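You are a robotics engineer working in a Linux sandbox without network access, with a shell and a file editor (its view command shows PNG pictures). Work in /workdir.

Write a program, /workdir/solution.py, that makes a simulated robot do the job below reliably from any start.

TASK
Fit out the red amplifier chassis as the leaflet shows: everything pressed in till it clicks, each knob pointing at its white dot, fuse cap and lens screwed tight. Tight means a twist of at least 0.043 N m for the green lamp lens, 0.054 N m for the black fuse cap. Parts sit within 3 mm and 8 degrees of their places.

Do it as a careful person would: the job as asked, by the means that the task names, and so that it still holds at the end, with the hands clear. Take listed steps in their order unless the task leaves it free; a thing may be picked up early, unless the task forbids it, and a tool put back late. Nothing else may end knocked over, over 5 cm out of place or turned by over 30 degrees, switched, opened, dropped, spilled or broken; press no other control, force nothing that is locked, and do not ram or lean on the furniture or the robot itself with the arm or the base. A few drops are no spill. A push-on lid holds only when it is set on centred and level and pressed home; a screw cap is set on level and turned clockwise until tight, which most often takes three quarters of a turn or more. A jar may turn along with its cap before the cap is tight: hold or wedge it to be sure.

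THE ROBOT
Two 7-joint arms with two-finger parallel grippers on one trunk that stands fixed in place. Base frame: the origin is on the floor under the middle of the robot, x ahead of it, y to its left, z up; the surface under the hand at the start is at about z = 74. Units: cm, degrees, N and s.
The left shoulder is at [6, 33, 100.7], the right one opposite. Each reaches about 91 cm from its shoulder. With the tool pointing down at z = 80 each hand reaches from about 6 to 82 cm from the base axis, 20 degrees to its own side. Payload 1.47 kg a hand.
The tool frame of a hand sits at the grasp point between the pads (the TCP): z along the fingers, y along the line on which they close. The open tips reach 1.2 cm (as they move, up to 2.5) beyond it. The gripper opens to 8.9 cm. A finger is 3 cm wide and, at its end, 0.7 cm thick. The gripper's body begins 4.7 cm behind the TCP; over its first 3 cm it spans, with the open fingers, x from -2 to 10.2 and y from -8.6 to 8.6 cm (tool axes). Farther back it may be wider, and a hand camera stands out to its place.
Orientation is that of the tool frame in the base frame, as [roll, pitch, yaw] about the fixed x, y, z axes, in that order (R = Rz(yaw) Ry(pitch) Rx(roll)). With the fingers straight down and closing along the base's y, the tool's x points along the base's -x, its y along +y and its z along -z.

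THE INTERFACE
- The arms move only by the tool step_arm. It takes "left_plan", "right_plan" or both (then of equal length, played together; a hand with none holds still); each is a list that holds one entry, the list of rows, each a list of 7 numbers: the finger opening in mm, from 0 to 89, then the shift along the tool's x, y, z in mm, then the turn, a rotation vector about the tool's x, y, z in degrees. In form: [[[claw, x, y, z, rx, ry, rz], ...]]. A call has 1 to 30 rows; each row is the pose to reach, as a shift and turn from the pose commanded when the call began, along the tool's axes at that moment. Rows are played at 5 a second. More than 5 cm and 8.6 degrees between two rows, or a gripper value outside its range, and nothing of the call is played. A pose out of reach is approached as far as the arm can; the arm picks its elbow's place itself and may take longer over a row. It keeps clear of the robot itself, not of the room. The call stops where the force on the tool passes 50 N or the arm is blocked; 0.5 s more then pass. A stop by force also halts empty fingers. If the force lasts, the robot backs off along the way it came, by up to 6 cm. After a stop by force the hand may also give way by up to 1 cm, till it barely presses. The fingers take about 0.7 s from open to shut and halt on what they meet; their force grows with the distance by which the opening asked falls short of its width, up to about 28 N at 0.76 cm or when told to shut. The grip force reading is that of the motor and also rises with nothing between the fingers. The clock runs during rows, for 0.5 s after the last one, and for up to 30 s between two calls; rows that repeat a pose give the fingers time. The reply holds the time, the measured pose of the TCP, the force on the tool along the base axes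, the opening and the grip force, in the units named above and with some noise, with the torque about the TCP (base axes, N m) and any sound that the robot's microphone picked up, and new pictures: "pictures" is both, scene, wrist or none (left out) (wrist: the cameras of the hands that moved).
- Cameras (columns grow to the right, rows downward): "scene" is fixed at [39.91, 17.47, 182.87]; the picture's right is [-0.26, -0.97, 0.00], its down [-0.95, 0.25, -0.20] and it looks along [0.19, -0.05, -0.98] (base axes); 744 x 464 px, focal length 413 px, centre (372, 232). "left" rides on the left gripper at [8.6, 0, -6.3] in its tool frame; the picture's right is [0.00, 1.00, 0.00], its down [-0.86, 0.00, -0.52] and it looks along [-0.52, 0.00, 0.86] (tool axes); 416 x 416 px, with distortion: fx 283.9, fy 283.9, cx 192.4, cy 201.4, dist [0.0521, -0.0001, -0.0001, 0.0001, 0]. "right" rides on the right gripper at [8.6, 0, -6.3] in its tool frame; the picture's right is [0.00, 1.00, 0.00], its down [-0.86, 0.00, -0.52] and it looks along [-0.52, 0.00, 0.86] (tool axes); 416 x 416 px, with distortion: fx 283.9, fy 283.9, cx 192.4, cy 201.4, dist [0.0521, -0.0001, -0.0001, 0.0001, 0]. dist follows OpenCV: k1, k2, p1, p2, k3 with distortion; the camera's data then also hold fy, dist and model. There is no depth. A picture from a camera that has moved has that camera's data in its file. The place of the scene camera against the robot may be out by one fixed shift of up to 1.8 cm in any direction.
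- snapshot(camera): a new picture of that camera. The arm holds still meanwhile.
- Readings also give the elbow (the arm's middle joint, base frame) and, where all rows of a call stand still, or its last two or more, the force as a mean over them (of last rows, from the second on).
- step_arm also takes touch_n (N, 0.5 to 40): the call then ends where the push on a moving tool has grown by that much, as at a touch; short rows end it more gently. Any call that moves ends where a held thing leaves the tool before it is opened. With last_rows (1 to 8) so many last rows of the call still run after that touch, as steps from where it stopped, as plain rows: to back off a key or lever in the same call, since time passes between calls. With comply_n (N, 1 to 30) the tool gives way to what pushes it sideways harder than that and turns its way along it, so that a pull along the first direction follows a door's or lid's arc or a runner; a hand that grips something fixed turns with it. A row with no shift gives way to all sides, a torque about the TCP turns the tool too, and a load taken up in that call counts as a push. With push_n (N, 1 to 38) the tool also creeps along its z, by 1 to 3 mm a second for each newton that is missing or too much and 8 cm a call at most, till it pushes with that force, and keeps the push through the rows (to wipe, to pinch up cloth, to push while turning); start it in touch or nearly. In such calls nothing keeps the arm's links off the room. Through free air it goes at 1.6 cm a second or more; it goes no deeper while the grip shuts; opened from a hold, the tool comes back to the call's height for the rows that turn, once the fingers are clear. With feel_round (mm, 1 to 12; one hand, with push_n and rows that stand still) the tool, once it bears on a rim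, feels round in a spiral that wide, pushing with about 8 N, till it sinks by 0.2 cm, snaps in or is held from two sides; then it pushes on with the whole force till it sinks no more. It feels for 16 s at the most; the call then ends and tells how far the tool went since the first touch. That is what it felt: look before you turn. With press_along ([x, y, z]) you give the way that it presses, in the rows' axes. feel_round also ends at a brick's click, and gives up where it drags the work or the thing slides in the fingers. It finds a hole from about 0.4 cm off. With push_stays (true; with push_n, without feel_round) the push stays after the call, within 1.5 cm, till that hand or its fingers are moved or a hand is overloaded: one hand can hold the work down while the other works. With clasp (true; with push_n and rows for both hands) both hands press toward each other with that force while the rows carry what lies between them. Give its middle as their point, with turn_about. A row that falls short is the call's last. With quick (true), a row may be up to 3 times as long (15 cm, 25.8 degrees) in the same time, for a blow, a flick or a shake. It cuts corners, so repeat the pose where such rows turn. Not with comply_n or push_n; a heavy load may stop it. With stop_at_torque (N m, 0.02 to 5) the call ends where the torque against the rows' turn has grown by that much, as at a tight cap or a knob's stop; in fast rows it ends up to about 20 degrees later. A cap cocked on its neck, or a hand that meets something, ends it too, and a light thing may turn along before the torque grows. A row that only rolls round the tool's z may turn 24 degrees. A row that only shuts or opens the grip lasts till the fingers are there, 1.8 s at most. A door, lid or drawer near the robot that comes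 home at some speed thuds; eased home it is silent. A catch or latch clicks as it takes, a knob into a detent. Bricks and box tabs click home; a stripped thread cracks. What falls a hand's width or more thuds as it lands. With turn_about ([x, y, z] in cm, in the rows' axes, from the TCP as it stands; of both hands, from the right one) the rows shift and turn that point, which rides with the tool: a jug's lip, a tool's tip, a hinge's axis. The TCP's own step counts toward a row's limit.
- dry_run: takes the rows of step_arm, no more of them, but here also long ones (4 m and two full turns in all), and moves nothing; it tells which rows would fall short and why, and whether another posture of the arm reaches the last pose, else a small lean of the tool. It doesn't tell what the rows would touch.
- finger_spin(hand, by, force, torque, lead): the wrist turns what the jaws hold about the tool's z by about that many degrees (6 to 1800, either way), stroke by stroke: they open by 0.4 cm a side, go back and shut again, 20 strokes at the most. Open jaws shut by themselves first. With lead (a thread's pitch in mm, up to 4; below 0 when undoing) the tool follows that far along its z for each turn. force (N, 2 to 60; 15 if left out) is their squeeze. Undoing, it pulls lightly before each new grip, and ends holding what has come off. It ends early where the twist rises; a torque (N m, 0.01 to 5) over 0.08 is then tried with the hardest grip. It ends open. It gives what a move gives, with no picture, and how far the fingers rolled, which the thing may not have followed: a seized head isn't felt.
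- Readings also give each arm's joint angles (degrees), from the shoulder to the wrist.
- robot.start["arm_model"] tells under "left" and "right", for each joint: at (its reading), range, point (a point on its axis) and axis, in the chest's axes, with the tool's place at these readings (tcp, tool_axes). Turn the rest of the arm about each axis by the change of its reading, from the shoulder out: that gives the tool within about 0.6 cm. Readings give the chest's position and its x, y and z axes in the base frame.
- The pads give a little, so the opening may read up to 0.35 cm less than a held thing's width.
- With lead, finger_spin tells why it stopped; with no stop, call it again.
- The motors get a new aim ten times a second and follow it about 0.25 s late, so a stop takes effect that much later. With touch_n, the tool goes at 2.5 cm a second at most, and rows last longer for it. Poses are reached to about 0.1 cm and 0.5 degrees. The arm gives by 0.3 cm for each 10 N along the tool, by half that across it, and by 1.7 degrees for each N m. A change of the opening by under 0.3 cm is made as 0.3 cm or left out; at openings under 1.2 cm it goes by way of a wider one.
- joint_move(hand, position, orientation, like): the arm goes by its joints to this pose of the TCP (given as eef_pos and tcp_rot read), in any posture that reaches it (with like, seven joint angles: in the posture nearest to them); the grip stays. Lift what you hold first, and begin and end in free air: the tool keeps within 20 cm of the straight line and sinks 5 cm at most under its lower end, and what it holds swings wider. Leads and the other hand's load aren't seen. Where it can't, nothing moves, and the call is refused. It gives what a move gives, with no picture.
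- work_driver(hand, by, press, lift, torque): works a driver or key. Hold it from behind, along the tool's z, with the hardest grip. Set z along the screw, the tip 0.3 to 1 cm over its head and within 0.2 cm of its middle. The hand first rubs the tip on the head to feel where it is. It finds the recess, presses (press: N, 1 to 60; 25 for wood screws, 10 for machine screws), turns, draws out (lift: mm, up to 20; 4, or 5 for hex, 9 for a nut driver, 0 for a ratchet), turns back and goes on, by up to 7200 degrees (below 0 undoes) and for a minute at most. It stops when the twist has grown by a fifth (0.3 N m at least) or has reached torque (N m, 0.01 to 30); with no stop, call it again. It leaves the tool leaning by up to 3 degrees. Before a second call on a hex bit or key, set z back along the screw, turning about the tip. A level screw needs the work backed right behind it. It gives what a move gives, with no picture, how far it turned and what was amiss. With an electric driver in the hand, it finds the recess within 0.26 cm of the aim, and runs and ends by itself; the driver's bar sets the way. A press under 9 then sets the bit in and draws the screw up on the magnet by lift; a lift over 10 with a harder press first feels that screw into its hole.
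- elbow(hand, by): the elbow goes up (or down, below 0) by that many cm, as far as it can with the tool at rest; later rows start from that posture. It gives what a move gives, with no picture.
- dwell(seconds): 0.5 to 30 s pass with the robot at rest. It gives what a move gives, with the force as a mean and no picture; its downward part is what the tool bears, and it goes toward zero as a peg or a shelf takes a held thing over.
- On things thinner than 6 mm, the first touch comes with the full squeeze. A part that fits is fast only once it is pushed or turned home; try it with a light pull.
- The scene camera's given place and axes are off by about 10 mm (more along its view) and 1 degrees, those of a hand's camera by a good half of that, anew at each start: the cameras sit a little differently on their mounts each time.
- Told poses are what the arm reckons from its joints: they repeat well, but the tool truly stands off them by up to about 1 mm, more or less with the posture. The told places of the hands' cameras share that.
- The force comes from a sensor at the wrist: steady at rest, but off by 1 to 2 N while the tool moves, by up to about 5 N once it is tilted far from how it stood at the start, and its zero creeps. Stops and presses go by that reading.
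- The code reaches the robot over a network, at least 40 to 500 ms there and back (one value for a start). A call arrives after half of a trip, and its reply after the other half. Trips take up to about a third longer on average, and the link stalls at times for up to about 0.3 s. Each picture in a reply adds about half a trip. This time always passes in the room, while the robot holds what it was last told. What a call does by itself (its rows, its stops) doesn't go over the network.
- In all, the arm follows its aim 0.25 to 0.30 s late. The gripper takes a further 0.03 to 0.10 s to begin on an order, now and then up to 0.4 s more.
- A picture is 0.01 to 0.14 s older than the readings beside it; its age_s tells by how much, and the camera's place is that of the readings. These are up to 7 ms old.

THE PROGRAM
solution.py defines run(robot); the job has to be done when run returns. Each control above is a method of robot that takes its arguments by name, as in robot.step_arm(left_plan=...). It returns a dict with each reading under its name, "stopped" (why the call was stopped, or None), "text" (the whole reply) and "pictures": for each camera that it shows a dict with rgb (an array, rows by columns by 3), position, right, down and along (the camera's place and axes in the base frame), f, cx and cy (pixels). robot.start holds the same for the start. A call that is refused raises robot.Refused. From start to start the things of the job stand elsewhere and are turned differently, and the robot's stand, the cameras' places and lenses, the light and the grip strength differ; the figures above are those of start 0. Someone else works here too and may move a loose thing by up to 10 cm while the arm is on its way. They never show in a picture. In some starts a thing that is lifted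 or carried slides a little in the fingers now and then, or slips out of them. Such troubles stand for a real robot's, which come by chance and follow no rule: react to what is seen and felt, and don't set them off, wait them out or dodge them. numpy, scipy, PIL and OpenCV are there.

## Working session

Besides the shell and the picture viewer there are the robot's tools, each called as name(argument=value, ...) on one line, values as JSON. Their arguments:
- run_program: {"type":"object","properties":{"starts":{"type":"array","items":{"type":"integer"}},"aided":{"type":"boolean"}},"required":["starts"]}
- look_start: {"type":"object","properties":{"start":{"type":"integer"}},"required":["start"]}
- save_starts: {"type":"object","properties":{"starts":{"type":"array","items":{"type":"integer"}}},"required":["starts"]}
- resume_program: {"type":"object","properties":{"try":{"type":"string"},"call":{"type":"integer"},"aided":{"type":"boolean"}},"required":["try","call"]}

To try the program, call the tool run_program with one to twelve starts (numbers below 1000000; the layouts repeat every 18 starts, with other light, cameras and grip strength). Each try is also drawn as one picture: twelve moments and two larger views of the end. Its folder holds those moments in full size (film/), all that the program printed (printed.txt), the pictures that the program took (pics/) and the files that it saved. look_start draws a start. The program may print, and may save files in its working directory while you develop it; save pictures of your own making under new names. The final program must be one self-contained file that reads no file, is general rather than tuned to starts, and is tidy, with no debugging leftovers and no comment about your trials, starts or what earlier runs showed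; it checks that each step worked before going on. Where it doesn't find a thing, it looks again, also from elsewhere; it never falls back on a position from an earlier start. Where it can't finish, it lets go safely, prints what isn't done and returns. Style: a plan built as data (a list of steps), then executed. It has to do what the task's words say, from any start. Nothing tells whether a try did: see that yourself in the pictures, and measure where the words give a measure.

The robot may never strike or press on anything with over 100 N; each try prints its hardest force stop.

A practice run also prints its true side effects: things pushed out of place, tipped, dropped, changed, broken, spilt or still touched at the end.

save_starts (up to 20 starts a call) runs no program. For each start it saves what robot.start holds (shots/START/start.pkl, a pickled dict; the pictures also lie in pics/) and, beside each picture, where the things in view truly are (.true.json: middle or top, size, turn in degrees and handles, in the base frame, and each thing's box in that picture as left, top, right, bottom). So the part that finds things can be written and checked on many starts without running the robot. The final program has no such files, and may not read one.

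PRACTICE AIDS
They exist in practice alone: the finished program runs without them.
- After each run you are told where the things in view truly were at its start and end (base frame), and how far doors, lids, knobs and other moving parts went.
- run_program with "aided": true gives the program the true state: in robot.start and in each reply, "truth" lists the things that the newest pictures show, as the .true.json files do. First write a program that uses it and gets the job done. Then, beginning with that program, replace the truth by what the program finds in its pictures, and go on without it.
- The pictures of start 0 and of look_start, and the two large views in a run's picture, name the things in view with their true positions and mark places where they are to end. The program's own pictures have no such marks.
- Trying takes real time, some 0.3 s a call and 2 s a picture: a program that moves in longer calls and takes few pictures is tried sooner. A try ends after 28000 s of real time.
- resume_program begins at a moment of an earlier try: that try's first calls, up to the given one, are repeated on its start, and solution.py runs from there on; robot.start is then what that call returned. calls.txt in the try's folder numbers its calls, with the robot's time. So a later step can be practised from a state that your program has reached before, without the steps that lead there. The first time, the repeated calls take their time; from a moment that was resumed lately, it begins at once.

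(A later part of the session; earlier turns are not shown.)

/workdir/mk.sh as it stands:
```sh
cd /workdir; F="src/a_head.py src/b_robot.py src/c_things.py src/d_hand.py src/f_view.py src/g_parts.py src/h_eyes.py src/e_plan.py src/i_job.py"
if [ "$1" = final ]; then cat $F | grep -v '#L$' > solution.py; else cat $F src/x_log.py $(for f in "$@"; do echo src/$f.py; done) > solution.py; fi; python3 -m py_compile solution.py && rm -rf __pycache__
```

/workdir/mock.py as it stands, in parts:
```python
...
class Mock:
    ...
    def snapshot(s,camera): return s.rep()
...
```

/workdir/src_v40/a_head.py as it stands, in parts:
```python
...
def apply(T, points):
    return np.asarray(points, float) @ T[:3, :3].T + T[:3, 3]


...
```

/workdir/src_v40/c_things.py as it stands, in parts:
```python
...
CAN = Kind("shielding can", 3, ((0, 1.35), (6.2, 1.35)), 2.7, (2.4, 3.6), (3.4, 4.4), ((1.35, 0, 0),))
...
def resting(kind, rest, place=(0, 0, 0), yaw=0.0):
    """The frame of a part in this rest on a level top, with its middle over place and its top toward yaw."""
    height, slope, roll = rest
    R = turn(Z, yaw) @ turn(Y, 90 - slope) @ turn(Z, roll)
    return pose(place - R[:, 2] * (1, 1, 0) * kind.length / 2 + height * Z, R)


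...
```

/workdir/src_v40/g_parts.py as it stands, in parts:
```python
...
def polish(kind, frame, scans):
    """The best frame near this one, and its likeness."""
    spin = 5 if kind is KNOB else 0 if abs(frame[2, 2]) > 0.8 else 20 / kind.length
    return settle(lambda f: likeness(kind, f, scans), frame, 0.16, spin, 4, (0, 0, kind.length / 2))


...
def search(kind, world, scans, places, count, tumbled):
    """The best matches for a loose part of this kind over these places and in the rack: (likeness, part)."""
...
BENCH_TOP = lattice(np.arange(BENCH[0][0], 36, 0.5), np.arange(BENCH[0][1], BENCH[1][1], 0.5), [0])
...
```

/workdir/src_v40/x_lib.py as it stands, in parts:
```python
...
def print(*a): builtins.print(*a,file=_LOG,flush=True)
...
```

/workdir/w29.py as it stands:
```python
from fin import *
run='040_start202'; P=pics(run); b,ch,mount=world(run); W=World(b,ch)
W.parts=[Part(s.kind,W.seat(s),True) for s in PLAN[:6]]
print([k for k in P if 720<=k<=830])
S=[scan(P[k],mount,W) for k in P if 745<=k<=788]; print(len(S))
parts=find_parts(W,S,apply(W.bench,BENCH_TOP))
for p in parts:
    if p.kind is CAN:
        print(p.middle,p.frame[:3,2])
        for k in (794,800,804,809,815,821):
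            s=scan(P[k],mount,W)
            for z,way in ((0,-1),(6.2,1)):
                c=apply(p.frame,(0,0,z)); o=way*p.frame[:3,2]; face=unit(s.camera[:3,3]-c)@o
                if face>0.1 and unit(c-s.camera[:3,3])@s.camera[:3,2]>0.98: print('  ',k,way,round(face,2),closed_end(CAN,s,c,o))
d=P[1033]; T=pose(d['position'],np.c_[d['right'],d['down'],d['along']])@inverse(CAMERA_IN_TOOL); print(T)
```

```bash
cd /workdir && sed -i 's/745<=k<=788/741<=k<=788/' w29.py && cat >> w29.py <<'E'
for sc,p in search(CAN,W,S,apply(W.bench,BENCH_TOP),14,False): print(round(sc,2),p.middle,p.frame[:3,2])
f=polish(CAN,resting(CAN,CAN.rests[0],np.array([64.5,40.2,b[2,3]]),42+180),S); print(f)
E
OMP_NUM_THREADS=1 python3 w29.py
```

```text
[722, 725, 729, 732, 735, 738, 741, 745, 748, 751, 754, 757, 760, 763, 766, 769, 773, 776, 782, 785, 788, 794, 800, 804, 809, 815, 821, 824, 829]
15
[ 62.2  -15.84  75.44] [-0.75  0.66  0.  ]
   800 1 0.58 0.94304067
[56.92 23.35 75.44] [-0.99  0.16  0.  ]
   804 1 0.59 -0.09126471
   809 -1 0.57 0.23450446
[65.01 41.06 75.44] [0.74 0.67 0.  ]
   815 -1 0.19 0.037611064
   821 1 0.32 0.04540093
[[ 0.72  0.67  0.19 65.01]
 [ 0.65 -0.74  0.17 41.09]
 [ 0.26 -0.   -0.97 82.16]
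 [ 0.    0.    0.    1.  ]]
0.6 [ 62.2  -15.84  75.44] [-0.75  0.66  0.  ]
0.56 [ 62.18 -15.82  75.44] [ 0.75 -0.66  0.  ]
0.54 [56.92 23.35 75.44] [-0.99  0.16  0.  ]
0.54 [56.9  23.01 75.44] [ 0.99 -0.16  0.  ]
0.49 [65.01 41.06 75.44] [0.74 0.67 0.  ]
0.47 [92.47 38.11 75.44] [-0.18 -0.98  0.  ]
0.46 [64.01 40.68 75.44] [0.74 0.67 0.  ]
0.46 [64.03 40.68 75.44] [-0.73 -0.68  0.  ]
0.43 [92.61 38.83 75.44] [0.2  0.98 0.  ]
0.43 [ 61.88 -16.23  75.44] [-0.75  0.66  0.  ]
0.42 [ 61.86 -16.21  75.44] [ 0.75 -0.66  0.  ]
0.41 [96.72 16.02 75.44] [ 0.96 -0.3   0.  ]
0.38 [92.89 28.25 75.44] [-0.14 -0.99  0.  ]
0.36 [58.89 30.89 75.44] [-0.08  1.    0.  ]
(array([[-0.  ,  0.67, -0.74, 66.57],
       [-0.  , -0.74, -0.67, 42.49],
       [-1.  ,  0.  ,  0.  , 75.44],
       [ 0.  ,  0.  ,  0.  ,  1.  ]]), np.float64(0.6174645711293395))
```

```bash
cd /workdir && cat > solution.py <<'E'
def run(robot):
    s = robot.start
    print({k: v for k, v in s.items() if k.startswith('left') or k in ('stopped', 'text')})
    for cam in ('left', 'scene'):
        r = robot.snapshot(camera=cam)
        for x in r.get('truth') or []:
            if 'can' in x['name'] or 'preamp' in x['name']: print(cam, x['name'], x['centre'], x['tilt'], x['yaw'])
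E
```

```text
(no output)
```

resume_program(try="runs/040_start202", call=627, aided=true)

```text
start 202: the program ran to its end; ended at 912 s after 2 calls; force stops 0; side effects: va can2 is still touched; picture: runs/041_start202/film.png
truly, at the start (base frame, cm): red amplifier chassis middle [77.8, 13.5, 79.5], turned -90.0 degrees; white cartridge fuse middle [62.5, -8.0, 75.6], turned -90.0 degrees; small preamp valve middle [71.2, 38.7, 75.0], turned -160.0 degrees; silver shielding can middle [56.9, 23.0, 75.3], turned 171.0 degrees; small preamp valve middle [52.3, 28.6, 75.0], turned 85.0 degrees; silver shielding can middle [64.5, 40.2, 75.3], turned 42.0 degrees; small preamp valve middle [57.3, 46.6, 75.0], turned 145.0 degrees; silver shielding can middle [56.0, 38.2, 75.3], turned -150.0 degrees; black-based output valve middle [62.5, 17.0, 78.8], turned -90.0 degrees; black-based output valve middle [62.5, 10.4, 78.8], turned -90.0 degrees; tan-based rectifier valve middle [57.7, -10.3, 75.8], turned 8.0 degrees; blue filter capacitor middle [69.5, -15.9, 75.7], turned -78.0 degrees; cream pointer knob middle [58.3, 32.0, 75.0], turned -167.0 degrees; cream pointer knob middle [55.5, 16.7, 75.0], turned -99.0 degrees; cream pointer knob middle [54.3, 12.4, 75.0], turned -72.0 degrees; cream pointer knob middle [52.7, 5.7, 75.0], turned 168.0 degrees
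truly, at the end (base frame, cm): red amplifier chassis middle [77.8, 13.5, 79.5], turned -90.0 degrees; small preamp valve middle [78.3, 25.3, 82.9], turned -175.0 degrees; silver shielding can middle [56.9, 23.0, 75.3], turned 171.0 degrees; small preamp valve middle [78.3, 31.5, 82.8], turned -143.0 degrees; silver shielding can middle [64.5, 40.3, 75.3], turned 132.0 degrees; small preamp valve middle [57.3, 46.6, 75.0], turned 145.0 degrees; silver shielding can middle [62.5, 40.9, 79.6], turned -150.0 degrees; black-based output valve middle [78.3, 4.0, 84.3], turned -97.0 degrees; black-based output valve middle [78.3, 11.5, 84.3], turned -85.0 degrees; tan-based rectifier valve middle [78.3, -4.1, 85.2], turned 141.0 degrees; blue filter capacitor middle [84.6, 30.0, 83.7], turned 179.0 degrees; cream pointer knob middle [55.5, 16.7, 75.0], turned -99.0 degrees; cream pointer knob middle [54.3, 12.4, 75.0], turned -72.0 degrees; cream pointer knob middle [52.7, 5.7, 75.0], turned 168.0 degrees; cream pointer knob middle [55.9, 0.0, 75.0], turned -134.0 degrees; green lamp lens middle [55.0, -4.9, 74.8], turned -21.0 degrees
{'stopped': "stopped in row 2 (left hand): the force on the tool changed by as much as was asked; the commanded pose now lies on the row's line, as far along as the tool got", 'text': "clock: 912.0\nleft_eef_pos: [61.01, 39.8, 80.5]\nleft_tcp_rot: [179.3, -64.2, 38.3]\nleft_wrist_force: [0.1, 0.4, 1.2]\nleft_ft_torque: [-0.05, 0.05, -0.03]\nleft_finger_gap: 2.68\nleft_grasp_force: 25.4\nleft_joint angles: [3.7, 46.7, 11.8, 126.1, 54.0, -66.1, -12.2]\nleft_elbow: [30.71, 30.3, 117.1]\nright_eef_pos: [22.01, -30.0, 107.99]\nright_tcp_rot: [180.0, -0.1, 20.0]\nright_wrist_force: [0.4, -0.2, 0.0]\nright_ft_torque: [0.04, 0.1, 0.0]\nright_finger_gap: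 8.87\nright_grasp_force: 0.1\nright_joint angles: [12.3, -62.7, -0.8, 142.2, -0.7, 100.4, -8.2]\nright_elbow: [-17.09, -38.1, 118.8]\nleft joints allow a turn about the tool's z of: [340.0, -220.0]\nchest position: [-0.0, 0.01, 100.69]\nchest axes: [[1.0, 0.0, 0.0], [0.0, 1.0, 0.0], [0.0, 0.0, 1.0]]\nstopped in row 2 (left hand): the force on the tool changed by as much as was asked; the commanded pose now lies on the row's line, as far along as the tool got", 'left_eef_pos': [61.01, 39.8, 80.5], 'left_tcp_rot': [179.3, -64.2, 38.3], 'left_wrist_force': [0.1, 0.4, 1.2], 'left_ft_torque': [-0.05, 0.05, -0.03], 'left_finger_gap': 2.68, 'left_grasp_force': 25.4, 'left_joint angles': [3.7, 46.7, 11.8, 126.1, 54.0, -66.1, -12.2], 'left_elbow': [30.71, 30.3, 117.1], "left joints allow a turn about the tool's z of": [340.0, -220.0]}
left small preamp valve [78.3, 25.3, 82.9] 0 -175.0
left silver shielding can [56.9, 23.0, 75.3] 90 171.0
left small preamp valve [78.3, 31.5, 82.8] 0 -143.0
left silver shielding can [64.5, 40.3, 75.3] 90 132.0
left small preamp valve [57.3, 46.6, 75.0] 90 145.0
left silver shielding can [62.5, 40.9, 79.6] 0 -150.0
scene small preamp valve [78.3, 25.3, 82.9] 0 -175.0
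scene silver shielding can [56.9, 23.0, 75.3] 90 171.0
scene small preamp valve [78.3, 31.5, 82.8] 0 -143.0
scene silver shielding can [64.5, 40.2, 75.3] 90 132.0
scene small preamp valve [57.3, 46.6, 75.0] 90 145.0
scene silver shielding can [62.5, 40.9, 79.6] 0 -150.0
```

```bash
cd /workdir && sh mk.sh final && wc -l solution.py src/* && cat src/g_parts*
```

```text
  2257 solution.py
    93 src/a_head.py
   206 src/b_robot.py
   188 src/c_things.py
   274 src/d_hand.py
    26 src/e1.py
    20 src/e10.py
    19 src/e11.py
    49 src/e12.py
    48 src/e13.py
    16 src/e14.py
    16 src/e2.py
    22 src/e3.py
    16 src/e4.py
    17 src/e5.py
    73 src/e6.py
    12 src/e7.py
    20 src/e8.py
    29 src/e9.py
   425 src/e_plan.py
   197 src/f_view.py
   333 src/g_parts.py
   193 src/h_eyes.py
   387 src/i_job.py
     8 src/r.py
    41 src/x_exp.py
   131 src/x_hand.py
    47 src/x_kin.py
    69 src/x_lib.py
    33 src/x_log.py
  5265 total


# ---------------------------------------------------------------- finding the parts

class Scan(View):
    """A view with its colours taken against the bench top, its edges, and what the hand hides."""

    def __init__(self, picture, mount, world, tool, spheres, on_chassis=False):
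        super().__init__(picture, mount)
        rows, columns = self.red.shape
        pixels = lattice(np.arange(rows), np.arange(columns))[:, ::-1]
        ground = self.trace(pixels, world.bench[2, 3])
        self.rays = (ground - self.camera[:3, 3]).reshape(rows, columns, 3).astype(np.float32)
        hand = np.zeros((rows, columns), np.uint8)
        centres = apply(tool, spheres[:, :3])
        for at, depth, radius in zip(self.project(centres), apply(inverse(self.camera), centres)[:, 2], spheres[:, 3]):
            if depth > 4:
                cv2.circle(hand, tuple(int(a) for a in at), int((radius + 0.35) * self.focal / depth), 1, -1)
        free = hand == 0
        free[:3] = free[-3:] = free[:, :3] = free[:, -3:] = False
        built = world.bare_chassis().grown(0.25).boxes
        built += [box((-w, -w, 0), (w, w, part.kind.length), part.frame)
                  for part in world.parts if part.fitted for w in [part.kind.width / 2]]
        self.open = free if on_chassis else free & ~self.covers(Solids(built))
        x, y, _ = apply(inverse(world.bench), ground).T.reshape(3, rows, columns)
        bare = self.open & (x > BENCH[0][0]) & (x < 36) & (y > BENCH[0][1]) & (y < BENCH[1][1])
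        tone = self.logs - self.backdrop(bare & ~self.covers(Solids([box(*RACK, world.bench)])))
        fine, broad = (np.array([cv2.Sobel(blur(self.logs, sigma), -1, 1 - n, n, scale=0.125) for n in (0, 1)])
                       for sigma in (0.9, 3.5))
        steep, gentle = (np.sqrt((gradient ** 2).sum(0).mean(2)) + 1e-6 for gradient in (fine, broad))
        strength = np.maximum(steep - gentle, 0)
        dx, dy = fine * (strength / steep)[..., None]
        crest = cv2.dilate(strength, np.ones((3, 3), np.uint8))
        edges = np.dstack([(dx * dx - dy * dy).mean(2), (2 * dx * dy).mean(2)]) / (crest ** 2 + 0.011 ** 2)[..., None]
        slopes = np.dstack([dx.mean(2), dy.mean(2)]) / (crest + 0.008)[..., None]
        red, green, blue = np.moveaxis(blur(tone, 0.7), 2, 0)
        light, plain = (red + green + blue) / 3, ramp(np.abs(red - blue), 0.35, 0.2)
        paints = {"blue": ramp(blue - red, 0.45, 0.7),
                  "orange": ramp(red - green, 0.35, 0.5) * ramp(green - blue, 0.2, 0.4),
                  "green": ramp(green - red, 0.2, 0.5) * ramp(green - blue, 0.1, 0.3),
                  "black": ramp(light, -0.25, -0.6) * plain, "dark": ramp(light, -0.08, -0.3) * plain,
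                  "smoke": ramp(light, -0.08, -0.25) * ramp(light, -1.0, -0.7) * plain,
                  "bright": ramp(light, 0.0, 0.2) * plain, "dull": 1 - ramp(light, 0.0, 0.15) * plain,
                  "clear": np.maximum(ramp(light, -0.45, -0.2), 1 - plain),
                  "metal": ramp(cv2.dilate(light, np.ones((9, 9), np.uint8)), 0.0, 0.25) * plain,
                  "pale": ramp(light, -0.5, -0.2) * plain, "line": ramp(blur(light, 2) - light, -0.02, 0.06),
                  "pins": ramp(blur(strength, 1.5), 0.008, 0.03) * plain,
                  "cream": (np.maximum(ramp(red - blue, 0.06, 0.18), ramp(light, 0.15, 0.3)) * ramp(light, -0.9, -0.6)
                            * ramp(red - green, 0.22, 0.14) * ramp(green - red, 0.2, 0.1))}
        paints["grey"] = 1 - paints["green"]
        self.sharp = {name: packed(image) for name, image in paints.items()} | {"edge": edges, "slope": slopes}
        self.soft = {name: blur(image, 1.5) for name, image in self.sharp.items()}
        self.open, self.light = packed(self.open), tone.mean(2)
        del self.rays, self.logs, self.red, self.wood, self.specks

    def marked(self, name, frames, rows, rough=False):
        """The values of a map at these marks of each frame, and how far each is in sight."""
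        pixels = self.project(carried(frames, rows))
        values = sample((self.soft if rough else self.sharp)[name], pixels)
        if values.ndim == 3:
            ahead = self.project(carried(frames, rows[:, :3] + 0.05 * rows[:, 6:]))
            u, v = np.moveaxis(unit(ahead - pixels + 1e-6), 2, 0)
            a, b = (v * v - u * u, -2 * u * v) if name == "edge" else (2 * u, 2 * v)
            values = a * values[..., 0] + b * values[..., 1]
        return values, sample(self.open, pixels)

    def covers(self, solids):
        """The pixels whose line of sight meets one of the solids."""
        hit = np.zeros(self.red.shape, bool)
        for T, half in solids.boxes + [(T, np.array([r, r, h])) for T, r, h in solids.cylinders]:
            eye = apply(inverse(T), self.camera[:3, 3])
            slopes = 1 / (np.moveaxis(self.rays @ T[:3, :3].astype(np.float32), 2, 0) + 1e-9)
            ends = [[float(s * h - e) * slope for h, e, slope in zip(half, eye, slopes)] for s in (-1, 1)]
            hit |= np.maximum(np.minimum(*ends).max(0), 0) < np.maximum(*ends).min(0)
        return hit

    def backdrop(self, bare):
        """The colour that the empty bench top would have at each pixel."""
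        logs, bare = self.logs[::4, ::4], bare[::4, ::4] & (np.ptp(self.logs[::4, ::4], axis=2) < 0.12)
        guess = np.full_like(logs, np.median(logs[bare]) if bare.sum() > 50 else 5.0)
        for sigma, below, above in ((20, 0.5, 0.3), (10, 0.25, 0.15), (6, 0.15, 0.1), (4, 0.12, 0.08)):
            step = (logs - guess).mean(2)
            weights = (bare & (step > -below) & (step < above)).astype(np.float32)[..., None]
            guess = (blur(logs * weights, sigma) + 0.03 * guess) / (blur(weights, sigma)[..., None] + 0.03)
        return cv2.resize(guess, self.red.shape[::-1])


# What the round parts look like. Bands: paint, then height and radius of either end. Faces: paint, height, radius, way.
BANDS = {
    CAPACITOR: (("pins", 0, 0.9, 1.1, 0.9), ("black", 1.1, 1.55, 1.9, 1.55), ("blue", 1.9, 1.72, 7.3, 1.72)),
    RECTIFIER: (("pins", 0, 0.9, 1.1, 0.9), ("orange", 1.1, 1.65, 3.3, 1.65), ("smoke", 4.2, 0.75, 8.6, 0.75),
                ("dark", 9.6, 1.1, 10.3, 0.5)),
    OUTPUT: (("pins", 0, 0.9, 1.1, 0.9), ("black", 1.1, 1.6, 3.2, 1.6), ("smoke", 4.05, 0.72, 6.85, 0.72),
             ("dark", 7.55, 1.4, 8.45, 0.7)),
    PREAMP: (("pins", 0, 0.65, 0.8, 0.65), ("glass", 1.1, 1.07, 4.6, 1.07), ("smoke", 1.6, 0.48, 4.0, 0.48),
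             ("dark", 4.75, 1.0, 5.5, 0.3)),
    CAN: (("metal", 0, 1.35, 6.2, 1.35),),
    FUSE: (("bright", 0, 0.32, 3.2, 0.32),),
    LENS: (("grey", 0, 1.0, 0.7, 1.0), ("green", 0.75, 0.8, 1.5, 0.62)),
    CAP: (("black", 0, 1.02, 2.4, 0.98),),
}
FACES = {
    CAPACITOR: (("pale", 7.3, 1.4, 1), ("glass", 7.3, 1.72, 1)),
    RECTIFIER: (("dark", 9.6, 1.1, 1),),
    OUTPUT: (("dark", 7.55, 1.4, 1),),
    PREAMP: (("dark", 4.75, 1.0, 1),),
    CAN: (("pale", 6.2, 1.35, 1), ("dark", 6.2, 0.55, 1), ("glass", 0, 1.3, -1)),
    FUSE: (("bright", 3.2, 0.32, 1),),
    LENS: (("green", 0.9, 0.8, 1), ("glass", 0.7, 1.0, 1), ("grey", 0, 1.05, -1), ("glass", 0, 0.6, -1)),
    CAP: (("dark", 2.4, 0.95, 1), ("dark", 0, 1.0, -1), ("glass", 0, 0.68, -1)),
}
KEY_PAINT = {CAPACITOR: "blue", RECTIFIER: "smoke", OUTPUT: "smoke", PREAMP: "smoke", CAN: "metal", FUSE: "bright",
             LENS: "green", CAP: "black", KNOB: "cream"}
BLADE = np.array([(-0.6, -1.27), (0.6, -1.27), (0.57, 0.25), (0.1, 1.8), (-0.1, 1.8), (-0.57, 0.25)])


def marks(kind):
    """Sample points of a part whose x faces the camera: by paint, rows of point, outward normal and tangent."""
    out = {"edge": np.zeros((0, 9))}

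    def add(paint, points, normal, tangents=(0, 0, 0)):
        rows = np.concatenate(np.broadcast_arrays(np.array(points, float), normal, tangents), 1)
        out[paint] = np.r_[out.get(paint, np.zeros((0, 9))), rows].astype(np.float32)

    if kind is KNOB:
        corners = np.c_[BLADE, np.full(len(BLADE), kind.length)]
        for a, b in zip(corners, np.roll(corners, -1, 0)):
            count = int(np.linalg.norm(b - a) / 0.3) + 1
            add("edge", a + np.outer(np.arange(0.5, count) / count, b - a), Z, unit(b - a))
        add("bright", np.r_[lattice((-0.35, 0, 0.35), (-1, -0.6, -0.2), [2]), lattice((-0.3, 0.3), (0.2, 0.7), [2])], Z)
        add("line", lattice([0], (0.2, 0.5, 0.8, 1.1), [2]), Z)
        add("dull", np.r_[lattice((-0.4, 0.4), [-1.9], [2]), lattice((-1.2, 1.2), (-1.2, 1.2), [2]), [(0, 2.4, 2)]], Z)
        return out
    front, sides = np.array([level(a) for a in (-50, -17, 17, 50)]), np.array([-Y, Y])
    for paint, low, first, high, last in BANDS[kind]:
        count = int((high - low) / 0.7) + 2
        for share in np.arange(0.5, count) / count:
            z, radius = low + share * (high - low), first + share * (last - first)
            if paint != "glass":
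                add(paint, front * radius * 0.85 + z * Z, X)
            if paint != "pins":
                add("edge", sides * radius + z * Z, X, unit(sides * (last - first) + (high - low) * Z))
            if paint in ("smoke", "black"):
                add("slope", sides * radius + z * Z, X, sides)
        for z, radius in {"glass": (), "pins": (), "dark": ((low, first),)}.get(paint, ((low, first), (high, last))):
            add("edge", front * radius + z * Z, X, np.cross(Z, front))
    around = "dull" if kind in (CAN, FUSE) else "clear"
    add(around, lattice([0], np.array([-1, 1]) * (kind.width / 2 + 0.4), np.linspace(0.3, kind.length - 0.3, 4)), X)
    add(around, lattice([0], [0], (-1.1, -0.7, kind.length + 0.7, kind.length + 1.1)), X)
    for paint, z, radius, way in FACES[kind]:
        if paint != "glass":
            add(paint, ring(0.7 * radius, 12, z), way * Z)
        add("edge", ring(radius, 12, z), way * Z, np.cross(Z, ring(1, 12)))
    return out


def knob_hull():
    """Points all over a knob, with their outward normals."""
    rows = [np.r_[radius * level(a) + z * Z, unit(level(a) + flare * Z)] for a in range(0, 360, 20)
            for z, radius, flare in ((0.05, 0.93, -0.8), (0.35, 0.95, 0), (0.75, 0.9, 0.2), (1.05, 0.78, 0.6))]
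    rows += [np.r_[point, -Z] for point in ring(0.7, 8)]
    for point, way in MARKS[KNOB]["edge"].reshape(-1, 3, 3)[:, ::2]:
        out = np.cross(way, Z)
        rows += [np.r_[point - 0.38 * Z, out], np.r_[point, unit(out + Z)], np.r_[point - 0.1 * out, Z]]
        if np.hypot(*point[:2]) > 1.1:
            rows += [np.r_[point - 0.75 * Z, unit(out - Z)], np.r_[point - 0.1 * out - 0.75 * Z, -Z]]
    return np.array(rows, np.float32)


MARKS = {kind: marks(kind) for kind in KINDS}
KNOB_HULL = knob_hull()


def outline_likeness(frames, scans, rough):
    """How well the outline of a knob in each frame parts its colour from the rest."""
    (points, normals), sums = np.split(KNOB_HULL, 2, 1), np.zeros((2, len(frames)))
    for scan in scans:
        some = np.flatnonzero(sample(scan.open, scan.project(frames[:, :3, 3])) > 0.5)
        if len(some):
            F = frames[some].astype(np.float32)
            facing = (unit(scan.camera[:3, 3] - F[:, :3, 3])[:, None] @ F[:, :3, :3])[:, 0]
            (inner, shown), (outer, free) = (scan.marked("cream", F, points + d * normals, rough) for d in (-0.15, 0.2))
            weights = ramp(np.abs(facing @ normals.T), 0.45, 0.15) * shown * free
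            sums[:, some] += (weights * (inner - outer)).sum(1), weights.sum(1)
    return sums[0] / (sums[1] + 3)


def likeness(kind, frames, scans, rough=False):
    """How well each frame of a part of this kind matches the scans, from 0 to 1."""
    if kind is KNOB and (frames[:, 2, 2] < 0.8).all():
        return outline_likeness(frames, scans, rough)
    sums, best_shown = np.zeros((2, len(MARKS[kind]), len(frames))), np.zeros(len(frames))
    for scan in scans:
        shown = scan.read(scan.open, frames, kind.spheres).mean(1)
        best_shown = np.maximum(best_shown, shown)
        some = np.flatnonzero(shown > 0.4)
        if not len(some):
            continue
        F = frames[some].astype(np.float32)
        eye = unit(scan.camera[:3, 3] - F[:, :3, 3] - F[:, :3, 2] * kind.length / 2)
        if kind is not KNOB:
            F[:, :3, 1] = unit(np.cross(F[:, :3, 2], eye) + 1e-6 * F[:, :3, 1])
            F[:, :3, 0] = np.cross(F[:, :3, 1], F[:, :3, 2])
        facing = (eye[:, None] @ F[:, :3, :3])[:, 0].astype(np.float32)
        for n, (paint, rows) in enumerate(MARKS[kind].items()):
            values, weights = scan.marked(paint, F, rows, rough)
            weights = weights * np.clip(facing @ rows[:, 3:6].T, 0, 1) * shown[some, None] ** 3
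            weights *= rows[:, 2] >= np.where(F[:, 2:3, 2] > 0.8, kind.pins, -9)
            sums[:, n, some] += (weights * values).sum(1), weights.sum(1)
    edge, seen = sums[:, 0]
    paint, shown = sums[:, 1:]
    weights = shown / (shown + 3) + 1e-6
    colour = np.exp((weights * np.log(0.05 + 0.95 * np.clip(paint / (shown + 1e-3), 0, 1))).sum(0) / weights.sum(0))
    return np.sqrt(np.maximum(edge / (seen + 3), 0) * colour * best_shown)


def candidates(kind, rest, places, yaws):
    """The frames of a part in this rest with its middle over these places."""
    frames = np.tile([resting(kind, rest, yaw=yaw) for yaw in yaws], (len(places), 1, 1, 1))
    frames[..., :3, 3] += places[:, None]
    return frames.reshape(-1, 4, 4)


def polish(kind, frame, scans):
    """The best frame near this one, and its likeness."""
    spin = 5 if kind is KNOB else 0 if abs(frame[2, 2]) > 0.8 else 20 / kind.length
    return settle(lambda f: likeness(kind, f, scans), frame, 0.16, spin, 4, (0, 0, kind.length / 2))


def track(kind, frame, scans):
    """The best frame within about 2 cm of this one, and its likeness."""
    steps = np.arange(-2, 2.1, 0.4)
    spins = (0,) if kind is not KNOB and frame[2, 2] > 0.8 else np.arange(-24, 25, 8)
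    frames = nudged(frame, lattice(steps, steps, spins), (0, 0, kind.length / 2))
    rough = frames[np.argmax(likeness(kind, frames, scans, True))]
    return max(polish(kind, frame, scans), polish(kind, rough, scans), key=lambda match: match[1])


def search(kind, world, scans, places, count, tumbled):
    """The best matches for a loose part of this kind over these places and in the rack: (likeness, part)."""
    paint, height, rests = KEY_PAINT[kind], kind.rests[0][0], [*kind.rests, *HEADLONG.get(kind, ())]
    if kind is KNOB and not tumbled:
        paint, height, rests = "bright", kind.length, [UPRIGHT]
    pixels = [scan.project(places + height * Z) for scan in scans]
    seen = np.array([sample(scan.open, at) for scan, at in zip(scans, pixels)])
    keyed = np.array([sample(scan.soft[paint], at) for scan, at in zip(scans, pixels)])
    keyed = (keyed * seen).sum(0) > {"cream": 0.7, "green": 0.1}.get(paint, 0.4) * seen.sum(0) + 0.1
    frames = [candidates(kind, rest, places[keyed], range(0, 360, 10)) for rest in rests]
    frames = np.concatenate(frames + ([] if kind in (KNOB, FUSE) else [candidates(kind, UPRIGHT, places, [0])]))
    fixed = sum((part.solids() for part in world.parts), Solids([box(*RACK, world.bench)]) + world.bare_chassis())
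    frames = frames[fixed.gaps(frames, kind.spheres) > -0.5]
    chunks = np.array_split(frames, len(frames) // 4000 + 1)
    scores = np.concatenate([likeness(kind, chunk, scans, True) for chunk in chunks])
    middles, found = carried(frames, kind.length / 2 * Z[None])[:, 0], []
    while len(found) < count and len(frames) and scores.max() > 0.15:
        best = np.argmax(scores)
        frame, score = polish(kind, frames[best], scans)
        part = Part(kind, frame)
        found.append((score * (part.room(fixed) > -0.35), part))
        alike = (frames[:, :3, 1:3] * frames[best, :3, 1:3]).sum(1)[:, 0 if kind is KNOB else 1:].min(1) > 0.85
        scores[alike & (np.linalg.norm(middles - middles[best], axis=1) < 1.2)] = 0
    for hole in world.holes(kind):
        frame, score = polish(kind, hole, scans)
        found.append((score, Part(kind, frame)))
    return sorted(found, key=lambda match: -match[0])


# The likeness that a part mostly reaches where it really is: lying, and standing.
USUAL = {CAPACITOR: (0.62, 0.53), RECTIFIER: (0.5, 0.39), OUTPUT: (0.55, 0.39), PREAMP: (0.55, 0.42), CAN: (0.6, 0.61),
         FUSE: (0.68, 0.58), LENS: (0.54, 0.56), CAP: (0.68, 0.66), KNOB: (0.65, 0.75)}
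# The least likeness of a part that sits in its place on the chassis.
SEATED = {CAPACITOR: 0.25, RECTIFIER: 0.2, OUTPUT: 0.17, PREAMP: 0.2, CAN: 0.4,
          FUSE: 0.42, LENS: 0.4, CAP: 0.45, KNOB: 0.45}
# The places where a loose part may be.
BENCH_TOP = lattice(np.arange(BENCH[0][0], 36, 0.5), np.arange(BENCH[0][1], BENCH[1][1], 0.5), [0])
DECK_TOP = lattice(np.arange(-22, 22, 0.5), np.arange(-10, 10, 0.5), [DECK])


def find_parts(world, scans, places, tumbled=False):
    """The loose parts over these places that explain the scans best, no more of a kind than the world lacks;
    with tumbled, the knobs that do not stand."""
    due = {kind: kind.count - sum(p.kind is kind for p in world.parts) for kind in ([KNOB] if tumbled else KINDS)}
    matches = [(score / USUAL[kind][int(part.stands)], part) for kind in due if due[kind]
               for score, part in search(kind, world, scans, places, 3 * due[kind] + 5, tumbled)]
    parts = []
    for belief, part in sorted(matches, key=lambda match: -match[0]):
        taken, overlap = sum((other.solids() for other in parts), Solids()), min(0.6, part.kind.width / 2)
        if belief > 0.7 and due[part.kind] and part.room(taken) > -overlap:
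            part.belief = belief  #L
            due[part.kind] -= 1
            parts.append(part)
    log('   found', len(parts), 'weakest', [(p.kind.name, round(float(p.belief), 2), off(p)) for p in parts[-2:]])  #L
    return parts


def rim(centre, radius, count):
    """Edge marks round a level circle."""
    return np.c_[ring(radius, count) + centre, np.zeros((count, 3)), np.cross(Z, ring(1, count))]


def border(low, high):
    """Edge marks round the top of a box."""
    (a, b, _), (c, d, z) = low, high
    sides = [(lattice((a, c), np.arange(b + 0.5, d, 1.5), [z]), Y),
             (lattice(np.arange(a + 0.5, c, 0.5), (b, d), [z]), X)]
    return np.concatenate([np.c_[points, 0 * points, 0 * points + way] for points, way in sides])


RACK_EDGES = np.concatenate([border(*RACK)] + [rim((0, y, RACK_TOP), kind.outline[0][1] + 0.11, 12)
                                               for kind in KINDS if kind is not FUSE for y in kind.holes])


def fit_edges(edges, frame, scans, reach):
    """The frame nearby where these edge marks lie best on the scans' edges."""
    def score(frames, rough):
        return sum(np.prod(scan.marked("edge", frames, edges, rough), 0).sum(1) for scan in scans)

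    middle = edges[:, :3].mean(0)
    frame = settle(lambda f: score(f, True), frame, reach / 3, reach / 2, 2, middle)[0]
    return settle(lambda f: score(f, False), frame, 0.06, 0.15, 3, middle)[0]


def closed_end(kind, scan, centre, outward):
    """Above zero where the end of a can or cap at this place is its top, below zero where it is the open one."""
    shifts = lattice((-0.1, 0, 0.1), (-0.15, 0, 0.15), np.linspace(-0.6, 0.6, 13))
    frames = along(centre, outward) @ [pose(shift) for shift in shifts]
    light = scan.light if kind is CAN else np.minimum(scan.light, -1.0)

    def hollow(inner, outer):
        inside, around = (scan.read(light, frames, ring(radius, 16)) for radius in (inner, outer))
        return np.quantile(around - inside, 0.45, 1).max()

    return hollow(0.4, 0.7) - hollow(1.0, 1.3) + 0.05 if kind is CAN else 0.75 - hollow(0.35, 0.85)
```

```bash
cd /workdir && cat src/h_eyes*
```

```text
# ---------------------------------------------------------------- looking

SURFACE = 74.0
# Until the bench has been seen, everything low ahead of the robot and everything off to its sides counts as solid.
WALLS = Solids([box((-90, 49, 0), (150, 90, 200))])
UNSEEN = WALLS + Solids([box((37, -90, 0), (150, 90, SURFACE + 14)), box((37, -90, 0), (150, -14, 150)),
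                         box((-20, -48, 60), (17, 48, SURFACE))])
# Place along the dials, distance, lean, bearing and roll of the views that calibrate the camera.
CALIBRATION = ((-7, 25, 0, 0, 0), (0, 24, 0, 0, 60), (-13, 22, 15, 0, 120), (-3, 22, 35, 0, 60), (-15, 22, 40, 0, 0),
               (-9, 22, 35, 0, -60), (-2, 22, 15, 0, -120), (-14, 24, 0, 0, -60), (1, 22, 30, 0, 0))
# Places on the bench top that a survey looks at, and those that it adds where a part is still missing.
SURVEY = ((22, -8), (12, -8), (4, -8), (-6, -8), (-6, 4), (4, 8), (-6, 16), (4, 22), (-6, 28), (4, 36), (-6, 39),
          (-6, 50), (4, 50), (14, 50), (24, 50))
WIDER_SURVEY = ((32, 50), (32, 35), (32, 20), (32, 5), (32, -8), (18, -3), (10, 2), (9, 14), (9, 28), (10, 42), (0, 46),
                (-9, 34), (-9, 10), (0, -4))
DECK_SURVEY = ((-17, 4), (-6, 4), (6, 4), (17, 4), (17, -5), (6, -5), (-6, -5), (-17, -5))


class Eyes:
    """Finds things with the camera of the working hand."""

    def __init__(self, hand):
        self.hand, self.mount, self.world = hand, np.eye(4), None

    def picture(self):
        self.hand.call("dwell", seconds=0.8)
        self.hand.call("snapshot", camera=self.hand.side)
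        keep(self)  #L
        return self.hand.readings["pictures"][self.hand.side]

    def scan(self, on_chassis=False):
        picture, hand = self.picture(), self.hand
        return Scan(picture, self.mount, self.world, hand.pose, np.r_[hand_spheres(hand.gap), hand.load], on_chassis)

    def aim(self, point, groups, distance, lean=0.0, bearing=0.0, roll=0.0):
        """Takes the camera to the free viewpoint nearest to the one asked; bearing 0 looks away from the shoulder."""
        outward = heading(point - self.hand.arm.shoulder)
        wish = pointing(outward + bearing, lean)[:, 2]
        ways = [(bearing, lean), (0, 0)] + [(b, a) for a in (12, 24, 36, 48) for b in range(0, 360, 45)]
        ranked = []
        for b, a in ways:
            axes = pointing(outward + b, a)
            cost = np.degrees(np.arccos(min(1, axes[:, 2] @ wish)))
            ranked += [(cost + abs(r) / 4, pose(point - distance * axes[:, 2], axes @ turn(Z, 90 + b + roll + r)))
                       for r in range(-180, 180, 30)]
        ranked.sort(key=lambda viewpoint: viewpoint[0])
        return self.hand.go([camera @ inverse(CAMERA_IN_TOOL) for _, camera in ranked], *groups)

    def unsurveyed(self):
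        """The known solids, and the whole bench top taken as full of parts."""
        return [self.world.solids(), Solids([box((BENCH[0][0], -14, 0), (40, 57, 11), self.world.bench)])]

    def overview(self, groups):
        """Views of the whole bench, one after the other."""
        for x, y in ((66, 16), (72, 28), (72, 2), (56, 16)):
            if self.aim(np.array([x, y, SURFACE]), groups, 55, 20, 15):
                yield View(self.picture(), self.mount)

    def find_bench(self):
        for view in self.overview([UNSEEN]):
            chassis, red = find_chassis(view, SURFACE)
            bench, wood = find_rack(view, SURFACE)
            log('overview', round(red, 2), round(wood, 2))  #L
            if red > 0.55 and wood > 0.42:
                self.world = World(bench, chassis)
                if self.calibrate():
                    if self.aim(apply(bench, (0, 21, 0)), [UNSEEN], 50, 10):
                        view = View(self.picture(), self.mount)
                    view.camera = view.told @ self.mount
                    self.world.bench = find_rack(view, self.world.chassis[2, 3])[0]
                    return self.world
        raise Trouble("the chassis or the rack is not to be found")

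    def calibrate(self):
        """Learns how the camera sits, and where the chassis is, from the dots of the dials."""
        world = self.world
        views = [View(self.picture(), self.mount) for x, *view in CALIBRATION
                 if self.aim(apply(world.chassis, (x, CONTROL_ROW, DECK)), self.unsurveyed() + [WALLS], *view)]
        for reach in (2.6, 0.5):
            fit = fit_dots(views, world.chassis, self.mount, reach, calibrate=True)
            if fit is None:
                return False
            world.chassis, self.mount = fit
            for view in views:
                view.camera = view.told @ self.mount
        log('mount', self.mount[:3, 3], rotvec(self.mount[:3, :3]), 'chassis', world.chassis[:3, 3], heading(world.chassis[:3, 0]).round(2), choff(world))  #L
        return True

    def locate_chassis(self, moved=False):
        """Checks where the chassis stands, and looks for it afresh where it is not there."""
        world = self.world
        for search_first in (False, True):
            if search_first:
                view = next(self.overview(self.unsurveyed() + [UNSEEN]), None)
                found = view and find_chassis(view, world.chassis[2, 3])
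                if not found or found[1] < 0.4:
                    break
                world.move_chassis(found[0])
                moved = True
            views, fit = [], None
            for x, lean, roll in ((-7, 10, 0), (-2, 25, 50), (-12, 25, -50), (-7, 0, 120)):
                if self.aim(apply(world.chassis, (x, CONTROL_ROW, DECK)), self.unsurveyed(), 26, lean, 0, roll):
                    views.append(View(self.picture(), self.mount))
                    fit = fit_dots(views, world.chassis, self.mount, 1.5)
                    log('  chassis', fit and ((fit[0] - world.chassis)[:2, 3], round(apart(fit[0], world.chassis)[1], 2)), choff(world))  #L
                    if fit and not moved and np.less(apart(fit[0], world.chassis), (0.15, 0.4)).all():
                        return
            if fit:
                world.move_chassis(fit[0])
                return
        raise Trouble("the chassis is not to be found")

    def survey(self):
        """Finds all the loose parts anew."""
        world, scans = self.world, []
        for places, lean in ((SURVEY, 0), (WIDER_SURVEY, 15)):
            scans += [self.scan() for x, y in places
                      if self.aim(apply(world.bench, (x, y, 0)), self.unsurveyed(), 27, lean)]
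            if not world.parts:
                world.bench = fit_edges(RACK_EDGES, world.bench, scans, 0.6)
                log('bench', world.bench[:3, 3], heading(world.bench[:3, 0]).round(2))  #L
            world.parts = list(world.placed.values())
            world.parts += find_parts(world, scans, apply(world.bench, BENCH_TOP))
            if len(world.parts) == len(PLAN):
                break
        world.parts += find_parts(world, scans, apply(world.bench, BENCH_TOP), tumbled=True)
        if len(world.parts) < len(PLAN):
            scans = [self.scan(on_chassis=True) for x, y in DECK_SURVEY
                     if self.aim(apply(world.chassis, (x, y, DECK)), self.unsurveyed(), 26)]
            for tumbled in (False, True):
                world.parts += find_parts(world, scans, apply(world.chassis, DECK_TOP), tumbled)
        for part in world.loose():
            if part.kind is CAP or (part.kind is CAN and not part.stands):
                self.tell_ends(part)

    def tell_ends(self, part):
        """Looks at the ends of a can or cap and turns its frame round where the foot is not the open one."""
        vote = 0.0
        ends = [(apply(part.frame, (0, 0, z)), way) for z, way in ((0, -1), (part.kind.length, 1))][int(part.stands):]
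        for centre, way in sorted(ends, key=lambda end: np.linalg.norm(end[0] - self.hand.arm.shoulder)):
            outward = way * part.frame[:3, 2]
            bearing = 0 if part.stands else heading(-outward) - heading(centre - self.hand.arm.shoulder)
            if self.aim(centre, self.unsurveyed(), 24, 36, bearing):
                scan = self.scan(self.world.on_deck(part))
                if unit(scan.camera[:3, 3] - centre) @ outward > 0.25:
                    vote += way * closed_end(part.kind, scan, centre, outward)
            if abs(vote) > 0.3:
                break
        log('   ends', part.kind.name, round(vote, 2), f'#{len(PICS) - 1}')  #L
        if vote < 0:
            part.frame = part.frame @ pose(part.kind.length * Z, turn(X, 180))

    def confirm(self, part, scans, least=0.65):
        """Refines the frame of a loose part; Trouble where the scans do not show it there."""
        frame, score = track(part.kind, part.frame, scans)
        belief = score / USUAL[part.kind][int(part.stands)]
        log('  confirm', round(belief, 2), (Part(part.kind, frame).middle - part.middle)[:2], round(apart(frame, part.frame)[1], 1), off(Part(part.kind, frame)))  #L
        if belief < least:
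            raise Trouble(f"the {part.kind.name} is not where it was")
        part.frame = frame

    def examine(self, part):
        """Looks closely at a loose part from above, from two sides."""
        lean = 25 if part.stands and part.kind.length > 3 else 10
        scans = [self.scan(self.world.on_deck(part)) for roll in (-30, 30)
                 if self.aim(part.middle, [self.world.solids()], 22, lean, 2 * roll, roll)]
        self.confirm(part, scans)
        return scans

    def still_there(self, part, scans):
        """A last look at a part from just over it, and from the sides again where that leaves a doubt."""
        seen, scan = part.frame, self.scan(self.world.on_deck(part))
        if scan.read(scan.open, seen[None], part.kind.spheres).mean() < 0.7 or scan.camera[2, 2] > -0.55:
            return True
        frame, score = polish(part.kind, seen, [scan])
        log('  last look', round(score / USUAL[part.kind][int(part.stands)], 2), np.round(apart(frame, seen), 2))  #L
        if score < 0.5 * USUAL[part.kind][int(part.stands)] or apart(frame, seen)[0] > 0.5:
            return False
        self.confirm(part, scans + [scan])
        return True

    def inspect(self, step):
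        """Looks at a seat, from up to four sides; True where the step's part sits there as it should."""
        seat = self.world.seat(step)
        for bearing in (0, 70, -70, 180):
            if self.aim(apply(seat, (0, 0, step.kind.length / 2)), self.unsurveyed(), 23, 25, bearing):
                frame, score = polish(step.kind, seat, [self.scan(on_chassis=True)])
                log('  inspect', f'#{len(PICS) - 1}', round(score, 2), np.round(apart(frame, seat), 2))  #L
                if score > SEATED[step.kind] and apart(frame, seat)[1] < 6:
                    return True
        return False
```

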